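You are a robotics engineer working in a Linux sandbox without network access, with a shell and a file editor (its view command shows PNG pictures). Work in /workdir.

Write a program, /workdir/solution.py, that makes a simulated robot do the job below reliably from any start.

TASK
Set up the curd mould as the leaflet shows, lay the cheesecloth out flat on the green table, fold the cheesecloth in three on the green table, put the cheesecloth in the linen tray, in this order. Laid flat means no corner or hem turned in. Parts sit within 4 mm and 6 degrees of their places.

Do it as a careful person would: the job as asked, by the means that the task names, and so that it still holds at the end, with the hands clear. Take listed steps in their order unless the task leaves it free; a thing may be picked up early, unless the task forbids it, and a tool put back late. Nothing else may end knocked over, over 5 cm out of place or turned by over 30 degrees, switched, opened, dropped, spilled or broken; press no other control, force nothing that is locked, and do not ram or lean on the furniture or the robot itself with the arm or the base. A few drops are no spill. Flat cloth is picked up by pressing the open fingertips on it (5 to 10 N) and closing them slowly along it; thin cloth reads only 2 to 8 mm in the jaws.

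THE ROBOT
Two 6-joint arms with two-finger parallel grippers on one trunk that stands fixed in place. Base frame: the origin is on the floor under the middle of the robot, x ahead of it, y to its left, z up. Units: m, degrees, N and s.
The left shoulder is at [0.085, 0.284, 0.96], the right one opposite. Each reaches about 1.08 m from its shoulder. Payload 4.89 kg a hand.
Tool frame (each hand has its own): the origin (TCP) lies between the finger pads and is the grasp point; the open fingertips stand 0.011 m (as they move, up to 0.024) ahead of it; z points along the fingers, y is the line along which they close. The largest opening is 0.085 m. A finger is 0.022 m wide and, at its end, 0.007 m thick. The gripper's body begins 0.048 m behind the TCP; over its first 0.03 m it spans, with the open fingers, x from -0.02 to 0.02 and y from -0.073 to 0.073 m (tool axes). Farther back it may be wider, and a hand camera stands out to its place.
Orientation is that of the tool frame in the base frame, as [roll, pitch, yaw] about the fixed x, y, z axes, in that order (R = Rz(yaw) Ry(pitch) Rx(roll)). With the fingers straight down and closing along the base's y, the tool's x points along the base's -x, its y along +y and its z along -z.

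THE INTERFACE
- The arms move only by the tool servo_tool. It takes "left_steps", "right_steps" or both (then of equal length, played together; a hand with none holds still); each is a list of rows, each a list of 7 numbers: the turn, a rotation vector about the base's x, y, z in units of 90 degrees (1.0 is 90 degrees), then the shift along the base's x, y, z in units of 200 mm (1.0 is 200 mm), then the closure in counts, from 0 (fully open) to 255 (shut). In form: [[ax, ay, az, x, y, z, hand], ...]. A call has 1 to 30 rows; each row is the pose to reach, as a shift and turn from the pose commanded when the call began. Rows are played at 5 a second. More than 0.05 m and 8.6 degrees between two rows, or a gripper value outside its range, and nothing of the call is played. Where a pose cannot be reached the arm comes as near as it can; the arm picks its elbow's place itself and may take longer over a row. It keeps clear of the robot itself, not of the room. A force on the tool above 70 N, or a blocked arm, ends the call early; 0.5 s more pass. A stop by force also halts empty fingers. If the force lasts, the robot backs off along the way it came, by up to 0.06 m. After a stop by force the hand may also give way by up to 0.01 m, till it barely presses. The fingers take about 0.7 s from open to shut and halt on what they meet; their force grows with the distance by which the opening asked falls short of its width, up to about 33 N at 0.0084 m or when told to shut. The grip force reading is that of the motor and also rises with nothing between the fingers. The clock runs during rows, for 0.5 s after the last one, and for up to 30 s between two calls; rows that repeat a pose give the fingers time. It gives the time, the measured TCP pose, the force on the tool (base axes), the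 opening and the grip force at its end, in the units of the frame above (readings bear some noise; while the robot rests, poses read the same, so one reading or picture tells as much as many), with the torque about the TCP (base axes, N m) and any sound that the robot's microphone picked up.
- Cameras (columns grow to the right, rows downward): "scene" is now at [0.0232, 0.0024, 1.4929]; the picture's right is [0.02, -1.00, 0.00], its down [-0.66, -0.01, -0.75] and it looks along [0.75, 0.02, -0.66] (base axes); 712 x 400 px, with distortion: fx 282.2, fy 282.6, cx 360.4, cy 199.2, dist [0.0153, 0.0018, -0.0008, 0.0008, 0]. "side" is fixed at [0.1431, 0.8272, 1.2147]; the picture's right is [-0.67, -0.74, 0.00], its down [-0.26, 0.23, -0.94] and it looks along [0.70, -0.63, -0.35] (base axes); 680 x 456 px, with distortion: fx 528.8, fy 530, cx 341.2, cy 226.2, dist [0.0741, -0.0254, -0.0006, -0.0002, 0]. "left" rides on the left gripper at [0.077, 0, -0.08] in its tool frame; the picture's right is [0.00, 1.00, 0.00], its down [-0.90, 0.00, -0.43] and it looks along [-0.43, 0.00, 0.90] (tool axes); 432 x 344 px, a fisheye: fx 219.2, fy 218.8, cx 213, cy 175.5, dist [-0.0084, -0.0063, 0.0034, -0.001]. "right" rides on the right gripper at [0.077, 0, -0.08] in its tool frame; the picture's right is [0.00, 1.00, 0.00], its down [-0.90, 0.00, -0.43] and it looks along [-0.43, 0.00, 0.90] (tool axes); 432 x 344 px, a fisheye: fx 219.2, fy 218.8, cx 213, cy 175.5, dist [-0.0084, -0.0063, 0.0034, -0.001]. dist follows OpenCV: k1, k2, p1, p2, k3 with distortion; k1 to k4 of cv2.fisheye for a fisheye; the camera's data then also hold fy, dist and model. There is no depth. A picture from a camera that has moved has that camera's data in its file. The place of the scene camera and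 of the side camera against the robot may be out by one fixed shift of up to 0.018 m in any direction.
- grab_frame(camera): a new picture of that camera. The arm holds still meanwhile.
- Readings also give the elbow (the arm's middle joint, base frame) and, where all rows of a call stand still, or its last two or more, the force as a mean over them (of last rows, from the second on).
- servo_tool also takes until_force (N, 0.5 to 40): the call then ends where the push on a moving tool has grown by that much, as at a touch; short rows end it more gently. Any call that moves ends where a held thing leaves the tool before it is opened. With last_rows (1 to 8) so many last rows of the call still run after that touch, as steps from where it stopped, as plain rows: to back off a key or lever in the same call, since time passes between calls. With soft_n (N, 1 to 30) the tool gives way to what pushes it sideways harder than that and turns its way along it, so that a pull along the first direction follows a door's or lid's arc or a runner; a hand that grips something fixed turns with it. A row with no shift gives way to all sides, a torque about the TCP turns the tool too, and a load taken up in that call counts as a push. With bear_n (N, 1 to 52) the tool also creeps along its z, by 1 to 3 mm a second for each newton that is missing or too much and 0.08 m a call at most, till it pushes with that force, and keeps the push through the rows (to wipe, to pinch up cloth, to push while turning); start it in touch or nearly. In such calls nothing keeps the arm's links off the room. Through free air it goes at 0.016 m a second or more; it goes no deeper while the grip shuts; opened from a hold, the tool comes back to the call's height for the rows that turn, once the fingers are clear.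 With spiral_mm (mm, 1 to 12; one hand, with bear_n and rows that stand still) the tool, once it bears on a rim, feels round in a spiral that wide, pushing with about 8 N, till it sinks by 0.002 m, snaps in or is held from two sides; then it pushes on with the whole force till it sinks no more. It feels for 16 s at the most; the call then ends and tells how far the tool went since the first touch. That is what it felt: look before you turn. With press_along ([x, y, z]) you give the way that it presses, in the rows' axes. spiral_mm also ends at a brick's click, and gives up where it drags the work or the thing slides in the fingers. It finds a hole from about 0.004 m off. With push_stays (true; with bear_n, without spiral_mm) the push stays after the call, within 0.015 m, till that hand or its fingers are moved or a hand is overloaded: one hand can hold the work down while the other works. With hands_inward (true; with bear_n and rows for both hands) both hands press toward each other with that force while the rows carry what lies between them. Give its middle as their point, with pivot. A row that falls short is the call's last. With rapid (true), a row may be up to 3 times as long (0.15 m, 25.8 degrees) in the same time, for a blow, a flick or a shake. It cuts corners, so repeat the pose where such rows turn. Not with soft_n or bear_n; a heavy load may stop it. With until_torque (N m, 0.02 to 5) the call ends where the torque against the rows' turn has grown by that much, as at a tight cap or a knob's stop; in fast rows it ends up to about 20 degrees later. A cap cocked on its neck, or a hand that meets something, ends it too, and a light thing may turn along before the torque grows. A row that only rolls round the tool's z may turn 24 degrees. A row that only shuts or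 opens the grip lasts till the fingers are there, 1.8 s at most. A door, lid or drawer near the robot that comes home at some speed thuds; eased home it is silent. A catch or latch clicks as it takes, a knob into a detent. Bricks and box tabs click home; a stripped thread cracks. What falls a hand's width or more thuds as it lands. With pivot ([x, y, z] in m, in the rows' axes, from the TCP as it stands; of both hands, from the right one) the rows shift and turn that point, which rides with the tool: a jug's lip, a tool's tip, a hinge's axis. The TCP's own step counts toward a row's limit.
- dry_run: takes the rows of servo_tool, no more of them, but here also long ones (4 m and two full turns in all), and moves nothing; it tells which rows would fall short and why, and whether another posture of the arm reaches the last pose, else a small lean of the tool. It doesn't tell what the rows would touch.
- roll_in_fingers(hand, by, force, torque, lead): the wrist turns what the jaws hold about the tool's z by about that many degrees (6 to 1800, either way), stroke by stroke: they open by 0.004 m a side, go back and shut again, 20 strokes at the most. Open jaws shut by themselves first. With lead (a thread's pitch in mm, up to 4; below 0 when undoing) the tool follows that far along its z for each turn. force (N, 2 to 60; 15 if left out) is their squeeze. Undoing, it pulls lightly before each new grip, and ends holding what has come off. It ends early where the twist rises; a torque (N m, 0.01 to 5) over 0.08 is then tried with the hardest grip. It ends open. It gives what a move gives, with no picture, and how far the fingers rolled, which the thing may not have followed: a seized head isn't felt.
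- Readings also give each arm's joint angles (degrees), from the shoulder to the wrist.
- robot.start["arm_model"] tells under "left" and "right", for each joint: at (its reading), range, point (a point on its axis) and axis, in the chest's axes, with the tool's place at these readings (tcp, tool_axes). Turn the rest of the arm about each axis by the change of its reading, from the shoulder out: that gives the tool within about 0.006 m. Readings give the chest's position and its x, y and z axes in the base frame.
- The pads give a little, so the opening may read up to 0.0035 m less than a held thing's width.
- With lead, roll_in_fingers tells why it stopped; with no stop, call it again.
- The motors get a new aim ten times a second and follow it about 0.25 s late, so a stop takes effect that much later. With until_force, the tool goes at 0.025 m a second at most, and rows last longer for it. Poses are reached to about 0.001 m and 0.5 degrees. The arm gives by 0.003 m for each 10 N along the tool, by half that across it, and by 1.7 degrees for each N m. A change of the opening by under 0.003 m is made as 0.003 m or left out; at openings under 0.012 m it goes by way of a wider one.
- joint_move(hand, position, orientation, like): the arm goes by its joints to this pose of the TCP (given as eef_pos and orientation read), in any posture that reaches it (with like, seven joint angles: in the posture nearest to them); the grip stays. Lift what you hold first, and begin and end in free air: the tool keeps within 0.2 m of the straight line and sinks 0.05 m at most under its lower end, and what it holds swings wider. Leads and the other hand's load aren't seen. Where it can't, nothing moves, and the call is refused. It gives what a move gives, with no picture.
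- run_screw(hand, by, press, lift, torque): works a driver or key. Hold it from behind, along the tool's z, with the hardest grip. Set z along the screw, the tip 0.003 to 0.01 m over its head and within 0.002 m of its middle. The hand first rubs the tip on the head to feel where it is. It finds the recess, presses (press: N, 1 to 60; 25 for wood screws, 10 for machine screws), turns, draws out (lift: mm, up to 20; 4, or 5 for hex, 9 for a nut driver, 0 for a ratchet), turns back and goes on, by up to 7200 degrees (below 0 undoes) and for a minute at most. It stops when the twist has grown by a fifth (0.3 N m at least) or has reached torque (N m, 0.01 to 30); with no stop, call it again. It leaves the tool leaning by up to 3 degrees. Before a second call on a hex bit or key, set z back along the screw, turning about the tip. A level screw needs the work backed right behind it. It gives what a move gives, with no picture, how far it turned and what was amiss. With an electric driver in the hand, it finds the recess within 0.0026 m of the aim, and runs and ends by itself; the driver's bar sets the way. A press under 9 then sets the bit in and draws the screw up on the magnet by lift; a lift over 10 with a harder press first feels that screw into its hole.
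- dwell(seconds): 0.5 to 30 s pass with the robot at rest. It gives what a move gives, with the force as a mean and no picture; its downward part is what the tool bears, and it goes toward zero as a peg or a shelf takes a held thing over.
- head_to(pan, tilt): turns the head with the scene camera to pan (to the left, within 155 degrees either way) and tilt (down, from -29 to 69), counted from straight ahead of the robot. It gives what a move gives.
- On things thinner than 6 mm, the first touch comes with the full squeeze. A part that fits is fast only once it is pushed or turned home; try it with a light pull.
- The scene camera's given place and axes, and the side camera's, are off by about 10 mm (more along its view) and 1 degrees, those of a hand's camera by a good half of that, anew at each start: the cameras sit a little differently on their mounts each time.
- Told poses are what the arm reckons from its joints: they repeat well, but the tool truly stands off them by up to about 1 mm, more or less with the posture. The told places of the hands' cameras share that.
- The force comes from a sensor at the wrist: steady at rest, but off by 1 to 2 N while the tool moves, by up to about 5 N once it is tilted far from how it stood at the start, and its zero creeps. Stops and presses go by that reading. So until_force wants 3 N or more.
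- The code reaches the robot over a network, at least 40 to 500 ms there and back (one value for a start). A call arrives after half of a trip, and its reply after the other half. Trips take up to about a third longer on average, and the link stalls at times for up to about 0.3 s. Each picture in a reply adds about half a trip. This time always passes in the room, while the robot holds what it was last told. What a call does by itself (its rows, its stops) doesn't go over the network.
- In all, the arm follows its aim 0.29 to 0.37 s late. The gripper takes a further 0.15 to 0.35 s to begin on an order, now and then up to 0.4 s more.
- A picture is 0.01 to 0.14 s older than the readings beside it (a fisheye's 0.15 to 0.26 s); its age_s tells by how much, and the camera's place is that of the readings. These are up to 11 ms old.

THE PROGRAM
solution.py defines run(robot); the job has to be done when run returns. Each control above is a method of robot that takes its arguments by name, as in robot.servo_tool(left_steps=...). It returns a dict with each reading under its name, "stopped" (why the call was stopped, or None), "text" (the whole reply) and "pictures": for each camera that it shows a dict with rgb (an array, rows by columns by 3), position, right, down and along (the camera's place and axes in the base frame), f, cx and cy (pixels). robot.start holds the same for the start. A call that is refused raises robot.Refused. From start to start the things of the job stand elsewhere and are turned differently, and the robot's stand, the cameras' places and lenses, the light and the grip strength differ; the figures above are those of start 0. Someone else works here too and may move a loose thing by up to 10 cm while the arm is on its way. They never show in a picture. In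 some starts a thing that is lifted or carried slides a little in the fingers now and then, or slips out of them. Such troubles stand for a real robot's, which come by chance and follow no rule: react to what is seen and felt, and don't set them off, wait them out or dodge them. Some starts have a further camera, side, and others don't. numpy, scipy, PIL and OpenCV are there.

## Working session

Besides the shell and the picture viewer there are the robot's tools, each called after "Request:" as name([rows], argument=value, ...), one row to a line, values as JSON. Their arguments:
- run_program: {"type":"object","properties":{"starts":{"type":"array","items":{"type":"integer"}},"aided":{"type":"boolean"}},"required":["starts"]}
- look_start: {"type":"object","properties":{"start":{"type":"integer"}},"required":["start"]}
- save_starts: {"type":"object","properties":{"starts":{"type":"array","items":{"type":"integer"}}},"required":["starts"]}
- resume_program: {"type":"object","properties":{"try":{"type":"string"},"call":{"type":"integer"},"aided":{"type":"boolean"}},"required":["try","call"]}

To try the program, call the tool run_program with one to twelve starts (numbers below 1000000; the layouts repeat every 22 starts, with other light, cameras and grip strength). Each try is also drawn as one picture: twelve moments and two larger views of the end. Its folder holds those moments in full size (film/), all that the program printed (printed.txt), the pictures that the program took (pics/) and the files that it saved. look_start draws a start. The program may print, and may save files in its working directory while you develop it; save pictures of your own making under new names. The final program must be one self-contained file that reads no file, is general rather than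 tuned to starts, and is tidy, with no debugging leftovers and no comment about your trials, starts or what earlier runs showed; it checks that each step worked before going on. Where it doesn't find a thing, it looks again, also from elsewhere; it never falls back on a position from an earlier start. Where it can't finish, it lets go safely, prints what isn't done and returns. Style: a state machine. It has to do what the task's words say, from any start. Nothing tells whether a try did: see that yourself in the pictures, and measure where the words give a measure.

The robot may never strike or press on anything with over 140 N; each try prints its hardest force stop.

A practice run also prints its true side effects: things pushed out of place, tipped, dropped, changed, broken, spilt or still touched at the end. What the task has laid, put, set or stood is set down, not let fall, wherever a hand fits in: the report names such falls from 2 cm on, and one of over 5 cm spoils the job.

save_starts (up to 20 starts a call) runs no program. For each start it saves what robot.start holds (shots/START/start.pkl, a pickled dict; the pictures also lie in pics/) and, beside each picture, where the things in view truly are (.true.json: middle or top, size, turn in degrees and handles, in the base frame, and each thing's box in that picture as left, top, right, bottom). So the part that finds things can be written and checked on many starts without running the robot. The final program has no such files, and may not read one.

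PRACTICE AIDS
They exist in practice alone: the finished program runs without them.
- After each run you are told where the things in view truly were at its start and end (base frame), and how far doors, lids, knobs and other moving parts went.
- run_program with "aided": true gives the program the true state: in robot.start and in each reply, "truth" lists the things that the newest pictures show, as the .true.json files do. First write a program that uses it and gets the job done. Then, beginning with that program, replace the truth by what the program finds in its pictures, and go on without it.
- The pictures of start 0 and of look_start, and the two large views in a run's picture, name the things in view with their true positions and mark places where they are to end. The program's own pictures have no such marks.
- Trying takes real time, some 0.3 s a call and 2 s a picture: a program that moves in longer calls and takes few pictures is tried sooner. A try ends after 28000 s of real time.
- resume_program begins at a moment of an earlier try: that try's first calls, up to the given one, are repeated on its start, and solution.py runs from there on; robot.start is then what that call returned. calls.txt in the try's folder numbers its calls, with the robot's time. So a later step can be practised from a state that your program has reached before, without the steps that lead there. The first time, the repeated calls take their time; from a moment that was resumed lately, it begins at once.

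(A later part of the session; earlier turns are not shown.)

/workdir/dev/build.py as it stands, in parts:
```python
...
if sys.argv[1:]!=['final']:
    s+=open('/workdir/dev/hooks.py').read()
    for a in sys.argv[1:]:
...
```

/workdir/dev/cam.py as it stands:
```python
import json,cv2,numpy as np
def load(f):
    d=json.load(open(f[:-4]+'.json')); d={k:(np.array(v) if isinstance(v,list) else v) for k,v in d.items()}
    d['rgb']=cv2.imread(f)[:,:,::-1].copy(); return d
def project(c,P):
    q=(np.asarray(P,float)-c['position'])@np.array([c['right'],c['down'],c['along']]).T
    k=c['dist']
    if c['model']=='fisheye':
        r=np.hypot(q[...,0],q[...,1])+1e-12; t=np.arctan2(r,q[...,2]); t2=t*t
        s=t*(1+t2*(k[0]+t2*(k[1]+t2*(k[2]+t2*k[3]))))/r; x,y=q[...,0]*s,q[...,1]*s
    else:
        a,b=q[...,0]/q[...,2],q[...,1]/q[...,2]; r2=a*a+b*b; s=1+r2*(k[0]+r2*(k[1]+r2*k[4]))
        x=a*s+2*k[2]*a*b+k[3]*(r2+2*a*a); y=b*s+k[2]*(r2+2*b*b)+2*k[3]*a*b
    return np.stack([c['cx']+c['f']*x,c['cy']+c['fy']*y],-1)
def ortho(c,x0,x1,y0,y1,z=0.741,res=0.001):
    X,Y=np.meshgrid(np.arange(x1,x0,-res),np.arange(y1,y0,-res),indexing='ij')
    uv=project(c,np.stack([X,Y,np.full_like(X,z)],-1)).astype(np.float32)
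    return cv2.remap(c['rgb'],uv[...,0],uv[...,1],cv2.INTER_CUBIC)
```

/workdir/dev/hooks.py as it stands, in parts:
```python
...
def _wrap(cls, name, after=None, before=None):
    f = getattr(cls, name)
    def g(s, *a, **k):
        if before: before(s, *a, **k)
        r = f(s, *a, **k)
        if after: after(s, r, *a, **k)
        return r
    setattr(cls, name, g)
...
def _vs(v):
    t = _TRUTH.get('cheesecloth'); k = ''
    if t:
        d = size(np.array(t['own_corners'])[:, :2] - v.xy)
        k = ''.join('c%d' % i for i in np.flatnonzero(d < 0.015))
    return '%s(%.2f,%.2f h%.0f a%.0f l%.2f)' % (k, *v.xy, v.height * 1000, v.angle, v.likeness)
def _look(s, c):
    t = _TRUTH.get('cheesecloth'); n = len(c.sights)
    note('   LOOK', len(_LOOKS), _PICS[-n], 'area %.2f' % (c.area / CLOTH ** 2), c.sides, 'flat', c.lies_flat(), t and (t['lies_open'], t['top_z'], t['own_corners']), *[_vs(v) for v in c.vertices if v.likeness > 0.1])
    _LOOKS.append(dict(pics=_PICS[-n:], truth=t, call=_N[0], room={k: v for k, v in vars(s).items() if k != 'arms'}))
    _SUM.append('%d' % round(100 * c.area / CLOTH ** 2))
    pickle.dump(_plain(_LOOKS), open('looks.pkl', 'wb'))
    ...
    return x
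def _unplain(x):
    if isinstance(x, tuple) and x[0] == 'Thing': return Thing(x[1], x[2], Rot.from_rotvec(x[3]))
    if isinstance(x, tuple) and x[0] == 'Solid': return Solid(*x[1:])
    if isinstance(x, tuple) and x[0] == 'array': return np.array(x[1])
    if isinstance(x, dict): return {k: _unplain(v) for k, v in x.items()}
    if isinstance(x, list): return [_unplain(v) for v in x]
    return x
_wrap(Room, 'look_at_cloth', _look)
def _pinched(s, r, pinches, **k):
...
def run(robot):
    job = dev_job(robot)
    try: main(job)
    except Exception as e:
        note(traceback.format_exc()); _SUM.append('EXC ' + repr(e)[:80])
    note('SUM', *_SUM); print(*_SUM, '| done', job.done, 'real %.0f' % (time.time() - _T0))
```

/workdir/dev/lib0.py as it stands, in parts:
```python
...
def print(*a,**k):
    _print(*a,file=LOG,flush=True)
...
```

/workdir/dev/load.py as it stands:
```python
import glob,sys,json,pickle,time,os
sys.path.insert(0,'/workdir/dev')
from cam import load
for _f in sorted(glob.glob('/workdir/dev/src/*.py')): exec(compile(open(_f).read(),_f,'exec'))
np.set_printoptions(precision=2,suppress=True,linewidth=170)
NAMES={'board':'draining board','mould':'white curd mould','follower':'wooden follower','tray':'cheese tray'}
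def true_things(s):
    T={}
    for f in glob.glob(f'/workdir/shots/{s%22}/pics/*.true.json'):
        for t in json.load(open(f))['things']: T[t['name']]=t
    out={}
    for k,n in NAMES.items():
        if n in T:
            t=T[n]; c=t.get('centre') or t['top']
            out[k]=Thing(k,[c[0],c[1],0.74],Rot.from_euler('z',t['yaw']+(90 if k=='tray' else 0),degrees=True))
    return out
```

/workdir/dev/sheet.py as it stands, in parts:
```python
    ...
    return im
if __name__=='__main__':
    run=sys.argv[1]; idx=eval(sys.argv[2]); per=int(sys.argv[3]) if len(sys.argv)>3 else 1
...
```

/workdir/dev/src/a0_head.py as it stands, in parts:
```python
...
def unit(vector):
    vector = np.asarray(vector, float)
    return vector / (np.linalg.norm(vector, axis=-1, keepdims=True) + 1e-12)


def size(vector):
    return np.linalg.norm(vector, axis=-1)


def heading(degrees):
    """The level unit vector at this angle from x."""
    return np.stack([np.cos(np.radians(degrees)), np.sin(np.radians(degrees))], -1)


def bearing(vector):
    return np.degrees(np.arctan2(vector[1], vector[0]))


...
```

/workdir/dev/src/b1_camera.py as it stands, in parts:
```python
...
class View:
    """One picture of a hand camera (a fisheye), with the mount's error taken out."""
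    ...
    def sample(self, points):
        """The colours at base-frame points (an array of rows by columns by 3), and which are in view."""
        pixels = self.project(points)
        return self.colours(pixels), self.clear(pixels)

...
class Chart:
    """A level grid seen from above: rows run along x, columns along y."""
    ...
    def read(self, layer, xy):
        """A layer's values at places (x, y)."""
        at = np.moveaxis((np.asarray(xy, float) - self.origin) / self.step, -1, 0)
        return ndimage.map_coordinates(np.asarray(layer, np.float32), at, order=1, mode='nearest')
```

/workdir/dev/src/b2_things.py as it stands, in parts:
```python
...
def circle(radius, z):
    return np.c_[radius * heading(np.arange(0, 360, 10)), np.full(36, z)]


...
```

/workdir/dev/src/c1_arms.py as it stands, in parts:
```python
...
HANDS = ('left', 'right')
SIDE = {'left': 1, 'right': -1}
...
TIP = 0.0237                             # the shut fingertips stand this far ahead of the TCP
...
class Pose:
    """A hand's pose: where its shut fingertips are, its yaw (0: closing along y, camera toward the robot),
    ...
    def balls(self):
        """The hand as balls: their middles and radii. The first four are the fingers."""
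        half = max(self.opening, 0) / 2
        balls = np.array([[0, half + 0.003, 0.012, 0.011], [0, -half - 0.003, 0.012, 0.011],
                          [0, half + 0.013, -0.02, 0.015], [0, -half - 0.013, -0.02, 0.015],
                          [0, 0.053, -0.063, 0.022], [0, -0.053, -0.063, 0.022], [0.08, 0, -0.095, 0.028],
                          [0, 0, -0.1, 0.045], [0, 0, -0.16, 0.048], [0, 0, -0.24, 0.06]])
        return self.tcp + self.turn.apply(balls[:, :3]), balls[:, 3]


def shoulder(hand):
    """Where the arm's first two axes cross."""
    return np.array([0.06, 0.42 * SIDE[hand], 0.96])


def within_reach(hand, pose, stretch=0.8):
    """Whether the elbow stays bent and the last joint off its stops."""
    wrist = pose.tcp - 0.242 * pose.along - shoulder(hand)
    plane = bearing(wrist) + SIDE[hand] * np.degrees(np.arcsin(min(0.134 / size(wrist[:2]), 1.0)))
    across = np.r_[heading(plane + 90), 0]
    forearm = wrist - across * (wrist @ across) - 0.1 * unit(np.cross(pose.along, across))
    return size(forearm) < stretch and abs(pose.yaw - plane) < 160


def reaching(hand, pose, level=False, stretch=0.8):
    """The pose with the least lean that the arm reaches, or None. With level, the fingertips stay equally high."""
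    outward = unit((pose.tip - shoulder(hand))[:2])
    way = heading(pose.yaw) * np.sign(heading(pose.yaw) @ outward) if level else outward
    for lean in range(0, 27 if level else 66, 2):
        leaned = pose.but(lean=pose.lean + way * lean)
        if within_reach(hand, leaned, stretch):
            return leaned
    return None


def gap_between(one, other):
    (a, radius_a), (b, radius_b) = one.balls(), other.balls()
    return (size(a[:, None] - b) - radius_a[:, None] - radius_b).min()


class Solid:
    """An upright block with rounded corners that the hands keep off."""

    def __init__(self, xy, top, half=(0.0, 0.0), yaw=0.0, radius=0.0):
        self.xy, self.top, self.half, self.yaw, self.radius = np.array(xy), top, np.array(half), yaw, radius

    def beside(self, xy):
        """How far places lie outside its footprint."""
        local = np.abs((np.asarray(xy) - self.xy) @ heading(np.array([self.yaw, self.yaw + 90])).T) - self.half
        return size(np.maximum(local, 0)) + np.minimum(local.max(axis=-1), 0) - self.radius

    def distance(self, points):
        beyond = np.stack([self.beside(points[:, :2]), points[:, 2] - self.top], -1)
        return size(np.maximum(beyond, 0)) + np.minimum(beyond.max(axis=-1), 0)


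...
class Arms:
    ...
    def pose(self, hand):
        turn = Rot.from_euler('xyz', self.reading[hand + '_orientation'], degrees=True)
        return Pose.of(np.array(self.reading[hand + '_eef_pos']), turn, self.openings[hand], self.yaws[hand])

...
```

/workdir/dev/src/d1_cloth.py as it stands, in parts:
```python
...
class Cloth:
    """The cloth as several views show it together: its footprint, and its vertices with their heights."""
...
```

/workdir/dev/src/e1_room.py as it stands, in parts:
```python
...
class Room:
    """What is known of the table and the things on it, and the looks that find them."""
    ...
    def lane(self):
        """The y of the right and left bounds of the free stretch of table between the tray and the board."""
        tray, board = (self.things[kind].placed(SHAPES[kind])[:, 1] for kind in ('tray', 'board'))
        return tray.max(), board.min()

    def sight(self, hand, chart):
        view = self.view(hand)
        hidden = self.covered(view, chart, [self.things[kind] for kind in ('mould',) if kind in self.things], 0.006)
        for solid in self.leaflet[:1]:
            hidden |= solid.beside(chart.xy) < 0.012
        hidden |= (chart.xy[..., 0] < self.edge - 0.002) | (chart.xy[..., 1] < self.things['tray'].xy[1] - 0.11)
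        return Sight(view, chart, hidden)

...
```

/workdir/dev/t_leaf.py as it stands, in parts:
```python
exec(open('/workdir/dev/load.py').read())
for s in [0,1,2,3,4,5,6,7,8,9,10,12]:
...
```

```bash
cd /workdir && cat > dev/looks.py <<'EOF'
"""looks.py RUN:idx,idx ... [size] [per]  -> v/a.png"""
exec(open('/workdir/dev/load.py').read())
_h=open('/workdir/dev/hooks.py').read(); exec(_h[_h.index('def _unplain'):_h.index("_wrap(Room, 'look_at_cloth'")])
def get(run,k):
    L=_unplain(pickle.load(open(f'/workdir/runs/{run}/looks.pkl','rb'))[k])
    room=Room.__new__(Room); vars(room).update(L['room'])
    return L,room
def nlooks(run): return len(pickle.load(open(f'/workdir/runs/{run}/looks.pkl','rb')))
def views(run,L,room): return [View(load(f'/workdir/runs/{run}/pics/{p}'),room.mounts[p[4:-4]]) for p in L['pics']]
def cloth_of(run,k):
    L,room=get(run,k); middle=np.mean(room.lane())
    chart=Chart(room.edge-0.03,room.edge+0.55,middle-0.36,middle+0.36,room.level+0.001,0.00125)
    S=[]
    for v in views(run,L,room):
        room.view=lambda h,v=v:v; S.append(room.sight(None,chart))
    return L,room,Cloth(S)
def top(run,L,room,c,half,px):
    ch=Chart(c[0]-half,c[0]+half,c[1]-half,c[1]+half,room.level+0.001,2*half/px); best=np.full(ch.xy.shape[:2],-1e9); im=np.zeros(best.shape+(3,))
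    for v in views(run,L,room):
        col,seen=v.sample(ch.points); r=ch.points-v.place; q=np.where(seen,-size(r)**2/-r[...,2],-1e9); m=q>best; im[m]=col[m]; best[m]=q[m]
    return ch,np.clip(im,0,255).astype(np.uint8)[::-1,::-1,::-1].copy()
def tile(run,k,px=400,half=0.22,marks=True):
    L,room=get(run,k); t=L['truth']; c=np.array(t['centre'][:2]); ch,im=top(run,L,room,c,half,px); im=cv2.resize(im,(px,px))
    P=lambda xy:(int(round((c[1]+half-xy[1])/ch.step-1)),int(round((c[0]+half-xy[0])/ch.step-1)))
    for i,q in enumerate(t['own_corners']):
        cv2.circle(im,P(q),3,(0,0,255),1); cv2.putText(im,'%d:%d'%(i,round(1000*q[2]-740)),P(q),0,0.35,(0,0,255))
    for h,xy,inw,ok in L.get('pinch',[]):
        cv2.line(im,P(np.array(xy)-0.031*np.array(inw)),P(np.array(xy)+0.031*np.array(inw)),(0,200,255) if ok else (0,0,0),1)
    cv2.putText(im,'%s:%d %d%% z%d'%(run[4:].replace('start',''),k,100*t['lies_open'],1000*t['top_z']-740),(3,14),0,0.45,(0,255,255))
    return im
def montage(T,per):
    T=T+[np.zeros_like(T[0])]*(-len(T)%per); cv2.imwrite('/workdir/v/a.png',np.vstack([np.hstack(T[i:i+per]) for i in range(0,len(T),per)]))
if __name__=='__main__':
    n=[int(a) for a in sys.argv[1:] if a.isdigit()]+[400,4][len([a for a in sys.argv[1:] if a.isdigit()]):]
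    T=[]
    for a in sys.argv[1:]:
        if ':' in a:
            r,ks=a.split(':'); T+=[tile(r,int(k),n[0]) for k in (ks.split(',') if ks else range(nlooks(r)))]
    montage(T,n[1])
EOF
python dev/looks.py 023_start3: 023_start1:3,4,5,7
```

```text
(no output)
```

View /workdir/v/a.png

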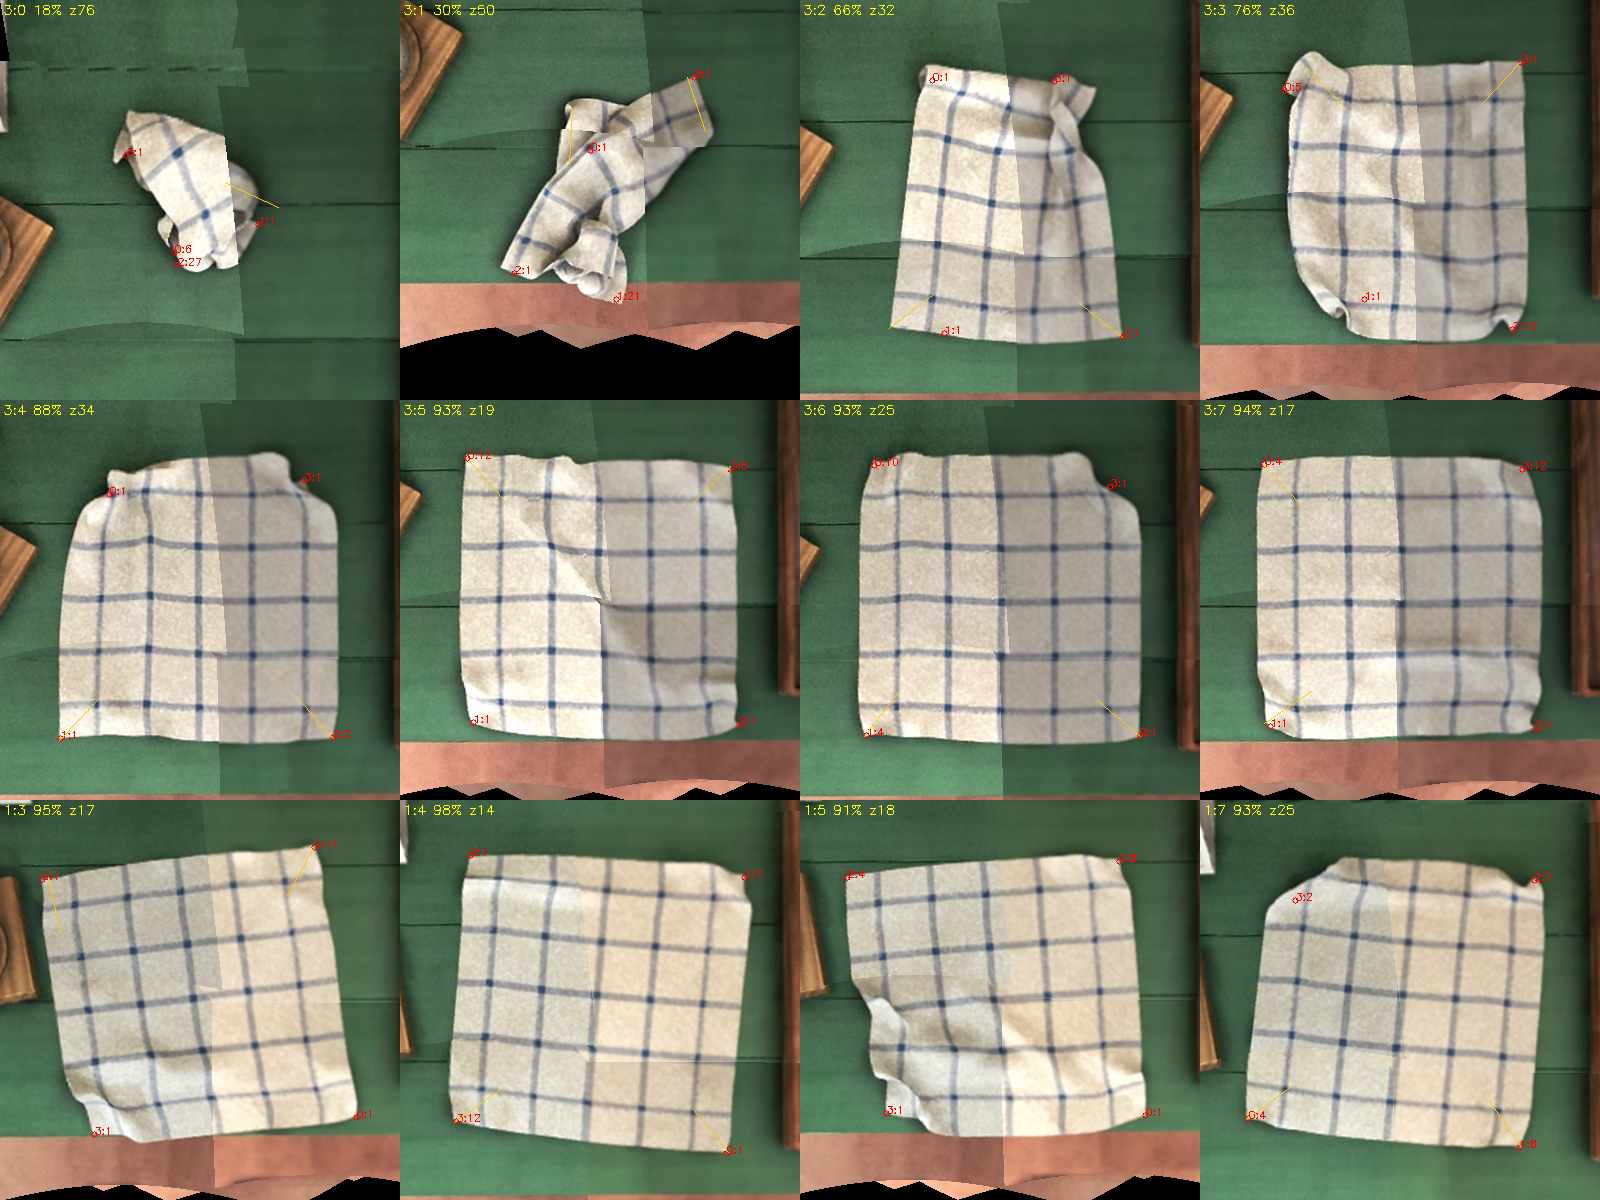

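```bash
cd /workdir && python dev/looks.py 023_start7:0,1,2,3,4,6 023_start9:0,1,2,5,6,7 023_start11:0,1,5,6,7 023_start10:0,1,2,3,4 023_start8:0,1,2,3 023_start6:0,1,2 023_start0:0 270 6; grep -h "blocked" -B4 runs/023_start[67]/log.txt | sed -e 's/F\[[^]]*\]//g' | cut -c1-330
```

```text
#93 t=152 r=285 n3  L [0.6461, -0.0206, 0.7751]  w0.0620 g0 R [0.8542, -0.0428, 0.7756]  w0.0620 g0 
#94 t=154 r=289 n5 bear_n L [0.6461, -0.0205, 0.7599]  w0.0620 g0 R [0.8541, -0.0426, 0.7609]  w0.0620 g0 
#95 t=156 r=293 n5 bear_n L [0.6463, -0.021, 0.758]  w0.0633 g2 R [0.8545, -0.0425, 0.7592]  w0.0628 g2 
#96 t=159 r=308 n10 bear_n L [0.6557, -0.0506, 0.7644]  w0.0025 g7 R [0.8363, -0.0684, 0.7652]  w0.0035 g8 
#97 t=160 r=312 n4  L [0.6556, -0.0504, 0.7655]  w0.0025 g8 R [0.836, -0.0688, 0.766]  w0.0032 g8 stopped in row 3 (left hand): the arm was blocked (hand on the other arm); the commanded pose is now the measured one
--
#195 t=402 r=1166 n9  L [0.8242, 0.0044, 0.8345]  w0.0617 g0 R [0.6392, -0.017, 0.8343]  w0.0617 g0 
#196 t=403 r=1170 n3  L [0.8251, 0.0037, 0.7754]  w0.0617 g0 R [0.639, -0.0183, 0.7757]  w0.0617 g1 
#197 t=405 r=1180 n5 bear_n L [0.825, 0.0038, 0.7626]  w0.0617 g0 R [0.6385, -0.0181, 0.7618]  w0.0619 g1 
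#198 t=407 r=1193 n5 bear_n L [0.8249, 0.0037, 0.7591]  w0.0619 g1 R [0.6392, -0.0179, 0.7609]  w0.0624 g2 
#199 t=410 r=1209 n10 bear_n L [0.8116, 0.0292, 0.7707]  w0.0019 g41 R [0.6478, 0.0075, 0.7668]  w0.0216 g0 stopped in row 9 (left hand): the arm was blocked (forearm on the other arm); the commanded pose is now the measured one
```

View /workdir/v/a.png

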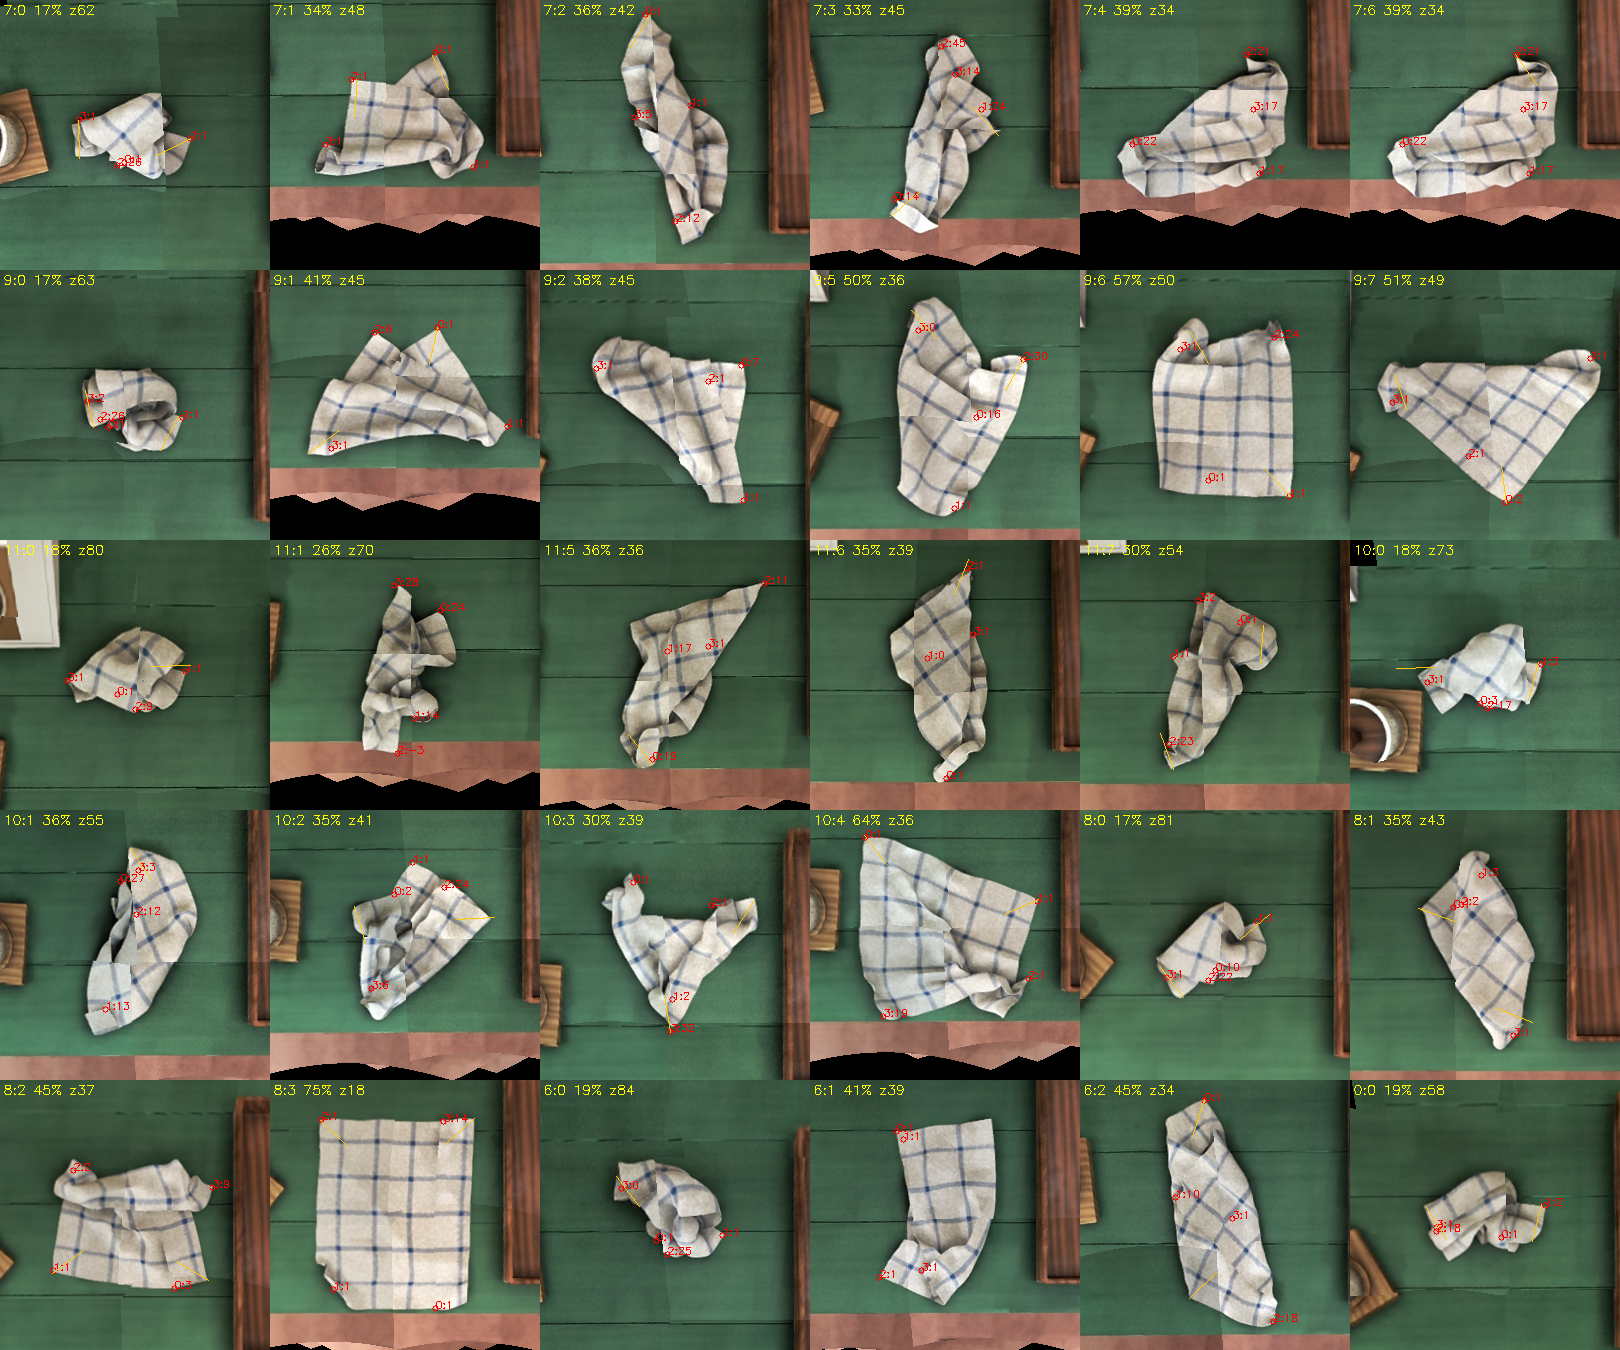

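```bash
cd /workdir && python - <<'EOF'
def sub(f,a,b,n=1):
    s=open(f).read(); assert s.count(a)>=1,(f,a); open(f,'w').write(s.replace(a,b) if n==0 else s.replace(a,b,n))
f='dev/src/c1_arms.py'
s=open(f).read()
a=s.index('def within_reach'); b=s.index('def reaching')
s=s[:a]+'''def wrist_joints(hand, pose):
    """Where the three wrist joints are, from the hand inward, and the bearing of the plane in which the arm bends."""
    last = pose.tcp - 0.242 * pose.along
    out = last - shoulder(hand)
    plane = bearing(out) + SIDE[hand] * np.degrees(np.arcsin(min(0.134 / size(out[:2]), 1.0)))
    across = np.r_[heading(plane + 90), 0]
    middle = last - 0.1 * unit(np.cross(pose.along, across))
    return last, middle, middle - across * (out @ across), plane


def within_reach(hand, pose, stretch=0.8):
    """Whether the elbow stays bent and the last joint off its stops."""
    _, _, first, plane = wrist_joints(hand, pose)
    return size(first - shoulder(hand)) < stretch and abs(pose.yaw - plane) < 160


'''+s[b:]
a=s.index('def gap_between'); b=s.index('class Solid')
s=s[:a]+'''def arm_balls(hand, pose):
    """The hand, the wrist and the forearm as balls."""
    last, middle, first, plane = wrist_joints(hand, pose)
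    back = shoulder(hand) - first
    upward = np.cross(np.r_[heading(plane + 90), 0], unit(back))
    elbow = first + 0.48 * back + upward * np.sqrt(max(0.408 ** 2 - (size(back) / 2) ** 2, 0))
    chain = [last, last - 0.03 * pose.along, (last + middle) / 2, middle, middle + 0.3 * (middle - last),
             *np.linspace(middle, first, 3)[1:], *np.linspace(first, elbow, 8)[1:]]
    middles, radii = pose.balls()
    return np.r_[middles, chain], np.r_[radii, np.full(len(chain), 0.055)]


def gap_between(poses):
    """The least gap between the two arms."""
    (a, radius_a), (b, radius_b) = (arm_balls(hand, poses[hand]) for hand in HANDS)
    return (size(a[:, None] - b) - radius_a[:, None] - radius_b).min()


'''+s[b:]
s=s.replace("[0, 0, -0.16, 0.048], [0, 0, -0.24, 0.06]])","[0, 0, -0.16, 0.05], [0, 0, -0.22, 0.055]])")
open(f,'w').write(s)
EOF
cat > dev/t_arm.py <<'EOF'
exec(open('/workdir/dev/load.py').read())
for L,R,w in [((0.6405,0.0977,0.9254),(0.8422,0.0689,0.933),'meet'),((0.6331,0.0729,0.8681),(0.8124,0.1274,0.8467),'meet'),((0.6473,-0.0286,0.9415),(0.8215,-0.0563,0.9467),'meet'),((0.767,0.0285,0.9524),(0.6636,-0.0282,0.9492),'meet'),
 ((0.6529,-0.1512,0.9438),(0.8103,-0.2134,0.9413),'meet'),((0.8639,0.1301,0.9465),(0.7205,0.0771,0.9494),'meet'),((0.6792,-0.032,0.8584),(0.8976,0.0009,0.8415),'meet'),((0.7573,-0.1275,0.9299),(0.6113,-0.1391,0.923),'meet'),
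 ((0.6556,-0.0504,0.7655),(0.836,-0.0688,0.766),'hit'),((0.8116,0.0292,0.7707),(0.6478,0.0075,0.7668),'hit'),((0.8311,-0.035,0.7842),(0.7979,-0.1679,0.7858),'ok'),((0.8376,-0.0744,0.7864),(0.7415,-0.1934,0.7861),'ok')]:
    P={h:reaching(h,Pose(np.array(p)-[0,0,TIP],0,opening=0)) for h,p in zip(HANDS,(L,R))}
    print(w,round(gap_between(P),3),[size(p.lean) for p in P.values()])
p=Pose([0.6839,0.4006,1.0569-TIP]); print(arm_balls('left',p)[0][-1], 'elbow true [0.1829, 0.436, 1.3671]')
p=Pose([0.8323,-0.1935,0.8119-TIP]); print(arm_balls('right',p)[0][-1], 'elbow true [0.394, -0.3739, 1.219]')
for sp in (0.18,0.22,0.26,0.3):
    print(sp,[round(gap_between({h:reaching(h,Pose([*(np.array([0.77,0])+SIDE[h]*sp/2*heading(90+t)),0.74],0)) for h in HANDS}),3) for t in (0,30,45,60,75,90,105)])
EOF
python dev/t_arm.py; grep -n "tray" runs/023_start0/log.txt | head; python - <<'EOF'
import pickle
for k,L in enumerate(pickle.load(open('/workdir/runs/023_start0/looks.pkl','rb'))): print(k,L['call'],L.get('pinch'))
EOF
grep -n "F\[[^]]*[ \[-][0-9][0-9]\.[0-9]" runs/023_start0/log.txt | grep -v bear_n | cut -c1-250 | head
```

```text
meet 0.003 [np.float64(0.0), np.float64(9.999999999989159)]
meet -0.062 [np.float64(0.0), np.float64(7.999999999991402)]
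meet -0.029 [np.float64(0.0), np.float64(0.0)]
meet -0.02 [np.float64(0.0), np.float64(0.0)]
meet -0.03 [np.float64(0.0), np.float64(0.0)]
meet -0.031 [np.float64(0.0), np.float64(0.0)]
meet -0.041 [np.float64(0.0), np.float64(7.999999999991466)]
meet -0.026 [np.float64(1.9999999999977442), np.float64(0.0)]
hit -0.034 [np.float64(0.0), np.float64(0.0)]
hit -0.035 [np.float64(0.0), np.float64(0.0)]
ok -0.001 [np.float64(0.0), np.float64(0.0)]
ok 0.026 [np.float64(3.999999999995659), np.float64(0.0)]
[0.17 0.44 1.36] elbow true [0.1829, 0.436, 1.3671]
[ 0.39 -0.38  1.22] elbow true [0.394, -0.3739, 1.219]
0.18 [np.float64(0.03), np.float64(0.058), np.float64(0.044), np.float64(0.021), np.float64(-0.01), np.float64(-0.039), np.float64(-0.066)]
0.22 [np.float64(0.07), np.float64(0.094), np.float64(0.08), np.float64(0.049), np.float64(0.02), np.float64(-0.015), np.float64(-0.043)]
0.26 [np.float64(0.11), np.float64(0.132), np.float64(0.111), np.float64(0.081), np.float64(0.047), np.float64(0.009), np.float64(-0.02)]
0.3 [np.float64(0.15), np.float64(0.171), np.float64(0.144), np.float64(0.115), np.float64(0.077), np.float64(0.034), np.float64(0.006)]
11:   calib tray err [-1.7 -0.3  0.5] tilt 0.0/0 seen 0.99 [-0.439  0.197 -0.079] [ 1.393 -0.089 -0.682] 0.740500288776141
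0 70 [['left', [0.8292709922426198, 0.0937150460466871], [-0.84525696020504, -0.5343600576623736], True], ['right', [0.8303990306365633, -0.06928988731152677], [-0.9703641511521647, 0.24164729288518602], True]]
1 89 [['left', [0.9285666412463688, 0.10525035304579669], [-0.6150739058902053, -0.7884694605962662], True], ['right', [0.6531821221323054, 0.08650170955819766], [0.7507856237564265, -0.6605459462903951], True]]
2 108 [['left', [0.6278298333349356, 0.09917197093527523], [0.5553124170479029, -0.8316418216229965], True], ['right', [0.87807308628372, 0.07062233907089961], [-0.9984585295351371, -0.05550283595035148], True]]
3 127 [['left', [0.6659518590766728, 0.1280563234695948], [0.6925508705203982, -0.7213690399105293], True], ['right', [0.628564557058264, -0.14179170648512227], [0.7629147643036073, 0.6464990815210577], True]]
4 146 None
5 159 [['left', [0.6158854467665279, 0.09873194750097711], [0.5502555562785401, -0.8349963010604264], True], ['right', [0.8450369446258159, 0.13615640497293235], [-0.9965936481887401, -0.08246878433600052], True]]
```

```bash
cd /workdir && python dev/looks.py 023_start0:1,2,3,4,5 023_start5:2,4,5,6,7 320 5
```

```text
(no output)
```

View /workdir/v/a.png

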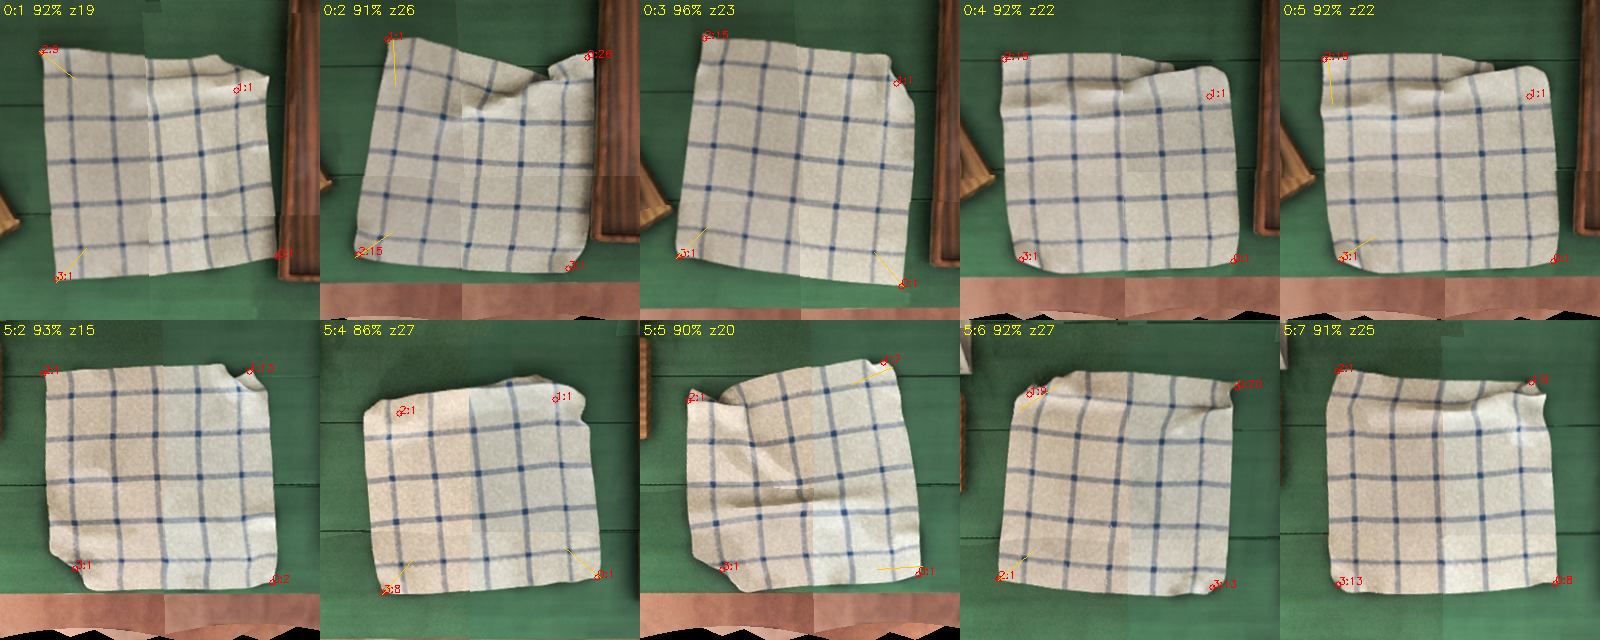

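```bash
cd /workdir && python - <<'EOF'
import re,glob,numpy as np
for s in (0,1,3,5,8):
    out=[];L=open(f'runs/023_start{s}/log.txt').read().split('\n')
    for i,l in enumerate(L):
        if 'until_force' in l and ' L [' in l and ' R [' in l:
            p=[np.array(eval(x)) for x in re.findall(r'[LR] (\[[^]]*\])',l)]; w=re.findall(r' w([\d.]+)',l)
            q=[np.array(eval(x)) for x in re.findall(r'[LR] (\[[^]]*\])',L[i-1])]
            out.append('%.3f>%.3f(%s,%s)'%(np.linalg.norm(q[0]-q[1]),np.linalg.norm(p[0]-p[1]),w[0][3:],w[1][3:]))
    print(s,*out)
EOF
sed -n '/LOOK 0/,/LOOK 1/p' runs/023_start0/log.txt | cut -c1-200 | head -14; sed -n '/LOOK 1/,/LOOK 2/p' runs/023_start0/log.txt | cut -c1-200 | sed -n 9,15p; grep -h "found\|refit" runs/023_start1/log.txt runs/023_start11/log.txt | awk '{print $1,$3,$4,$5,$6,$7,$8,$9,$10,$11,$12}' | awk '/[0-9][0-9]\.[0-9]? /' | head
```

```text
0 0.140>0.322(013,015) 0.234>0.272(015,020) 0.202>0.224(020,020) 0.230>0.254(020,015)
1 0.197>0.242(021,024) 0.139>0.256(021,028) 0.242>0.282(024,021) 0.216>0.226(024,021) 0.224>0.247(024,021) 0.219>0.227(021,024)
3 0.156>0.180(029,029) 0.161>0.177(029,017) 0.151>0.176(029,020) 0.219>0.237(020,020) 0.206>0.224(017,020) 0.220>0.239(023,017) 0.208>0.231(023,020)
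5 0.148>0.270(032,016) 0.185>0.244(019,019) 0.215>0.223(027,024) 0.211>0.235(019,019) 0.240>0.273(024,027) 0.228>0.242(016,035)
8 0.141>0.330(017,128) 0.160>0.168(027,032) 0.154>0.181(021,023) 0.164>0.209(021,023) 0.213>0.240(017,023) 0.226>0.235(021,023) 0.218>0.231(021,017) 0.211>0.228(021,021)
   LOOK 0 079_left.png area 0.18 [0.141 0.184] flat False (0.19, 0.798, [[0.807, -0.012, 0.741], [0.858, -0.083, 0.742], [0.817, 0.095, 0.758], [0.823, 0.095, 0.741]]) c1(0.86,-0.08 h0 a87 l0.43) (0.8
== spread
#71 t=119 r=205 n14  L [0.8294, 0.0936, 0.8352] F[-0.3, -0.5, 1.4] w0.0620 g0 R [0.8306, -0.0691, 0.8346] F[0.1, -0.1, 0.3] w0.0620 g0 
#72 t=121 r=210 n3  L [0.8296, 0.0938, 0.7758] F[0.0, -0.8, 0.7] w0.0620 g0 R [0.8305, -0.069, 0.7767] F[-0.1, -0.1, 0.1] w0.0620 g0 
#73 t=122 r=218 n5 bear_n L [0.8299, 0.0938, 0.7663] F[-0.4, -0.2, 0.8] w0.0620 g0 R [0.8297, -0.0694, 0.7617] F[-0.1, 0.4, 0.1] w0.0620 g0 
#74 t=124 r=226 n5 bear_n L [0.8299, 0.0939, 0.761] F[-0.5, 0.2, 6.0] w0.0628 g1 R [0.8302, -0.0692, 0.7585] F[0.3, -0.4, 7.3] w0.0625 g1 
#75 t=128 r=244 n10 bear_n L [0.804, 0.0774, 0.7674] F[1.1, 0.2, 9.4] w0.0120 g30 R [0.8009, -0.0618, 0.7644] F[2.1, -0.7, 6.7] w0.0015 g33 
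#76 t=129 r=255 n4  L [0.803, 0.0777, 0.7871] F[-0.3, -0.1, 0.2] w0.0115 g29 R [0.7997, -0.0617, 0.785] F[0.2, 0.2, -0.2] w0.0015 g33 
   PINCH ['left', 'right'] left [0.829 0.094] yaw -58 lean 0 (0.85,0.12 h18 a97 l0.35) right [ 0.83  -0.069] yaw 76 lean 0 (0.86,-0.08 h0 a87 l0.43)
#77 t=132 r=272 n13  L [0.7505, 0.0493, 1.1447] F[0.1, -0.3, 0.3] w0.0115 g28 R [0.7505, -0.0903, 1.1445] F[0.1, -0.2, 0.1] w0.0015 g33 
#78 t=138 r=290 n24 until_force L [0.7495, 0.1404, 1.1443] F[0.3, -2.0, 0.0] w0.0013 g32 R [0.7502, -0.1811, 1.1441] F[0.0, 2.1, 0.2] w0.0015 g33 stopped in row 24 (left hand): the force on the tool c
#79 t=145 r=312 n29  L [0.9, 0.1383, 0.7721] F[-0.8, -1.1, 0.9] w0.0013 g33 R [0.8993, -0.1792, 0.7721] F[-0.2, 0.2, 0.5] w0.0015 g33 
#80 t=147 r=317 n9  L [0.9179, 0.1564, 0.8616] F[-0.1, -0.1, 0.1] w0.0548 g0 R [0.9179, -0.1963, 0.862] F[-0.1, 0.1, -0.2] w0.0545 g0 
   SPREAD True True {'left': np.float64(-84.99999999999997), 'right': np.float64(85.00000000000003)}
   PINCH ['left', 'right'] left [0.929 0.105] yaw -38 lean 4 (0.95,0.13 h8 a81 l0.52) right [0.653 0.087] yaw 49 lean 0 (0.63,0.11 h0 a90 l0.70)
#96 t=175 r=396 n19  L [0.7498, 0.0964, 1.1438] F[0.1, 0.0, -0.5] w0.0015 g14 R [0.7499, -0.1373, 1.1438] F[0.1, 0.2, -0.3] w0.0020 g33 
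#97 t=177 r=407 n13 until_force L [0.7504, 0.1156, 1.1441] F[-0.1, -2.3, 0.3] w0.0015 g14 R [0.7498, -0.156, 1.1434] F[0.4, 1.9, -0.4] w0.0020 g33 stopped in row 7 (left hand): the force on the tool c
#98 t=183 r=436 n28  L [0.6246, 0.1135, 0.7728] F[0.2, -0.5, 0.3] w0.0015 g14 R [0.6248, -0.1537, 0.7728] F[0.4, 0.9, 0.1] w0.0020 g33 
#99 t=186 r=445 n9  L [0.6069, 0.1318, 0.8629] F[0.5, 0.1, 0.1] w0.0548 g0 R [0.607, -0.1718, 0.8631] F[0.2, 0.2, -0.3] w0.0545 g0 
   SPREAD True False {'left': np.float64(45.0), 'right': np.float64(135.0)}
== check_cloth
refit mould err [ -71.1 -284. 18.5] tilt 0.0/0 seen 0.33
refit mould err [-133.3 -209.6 18.4] tilt 0.0/0 seen 0.42 
refit mould err [87.7 15.1 0.4] tilt 0.0/0 seen 0.19 
refit mould err [ -62.3 -166.6 18.4] tilt 0.0/0 seen 0.39
```

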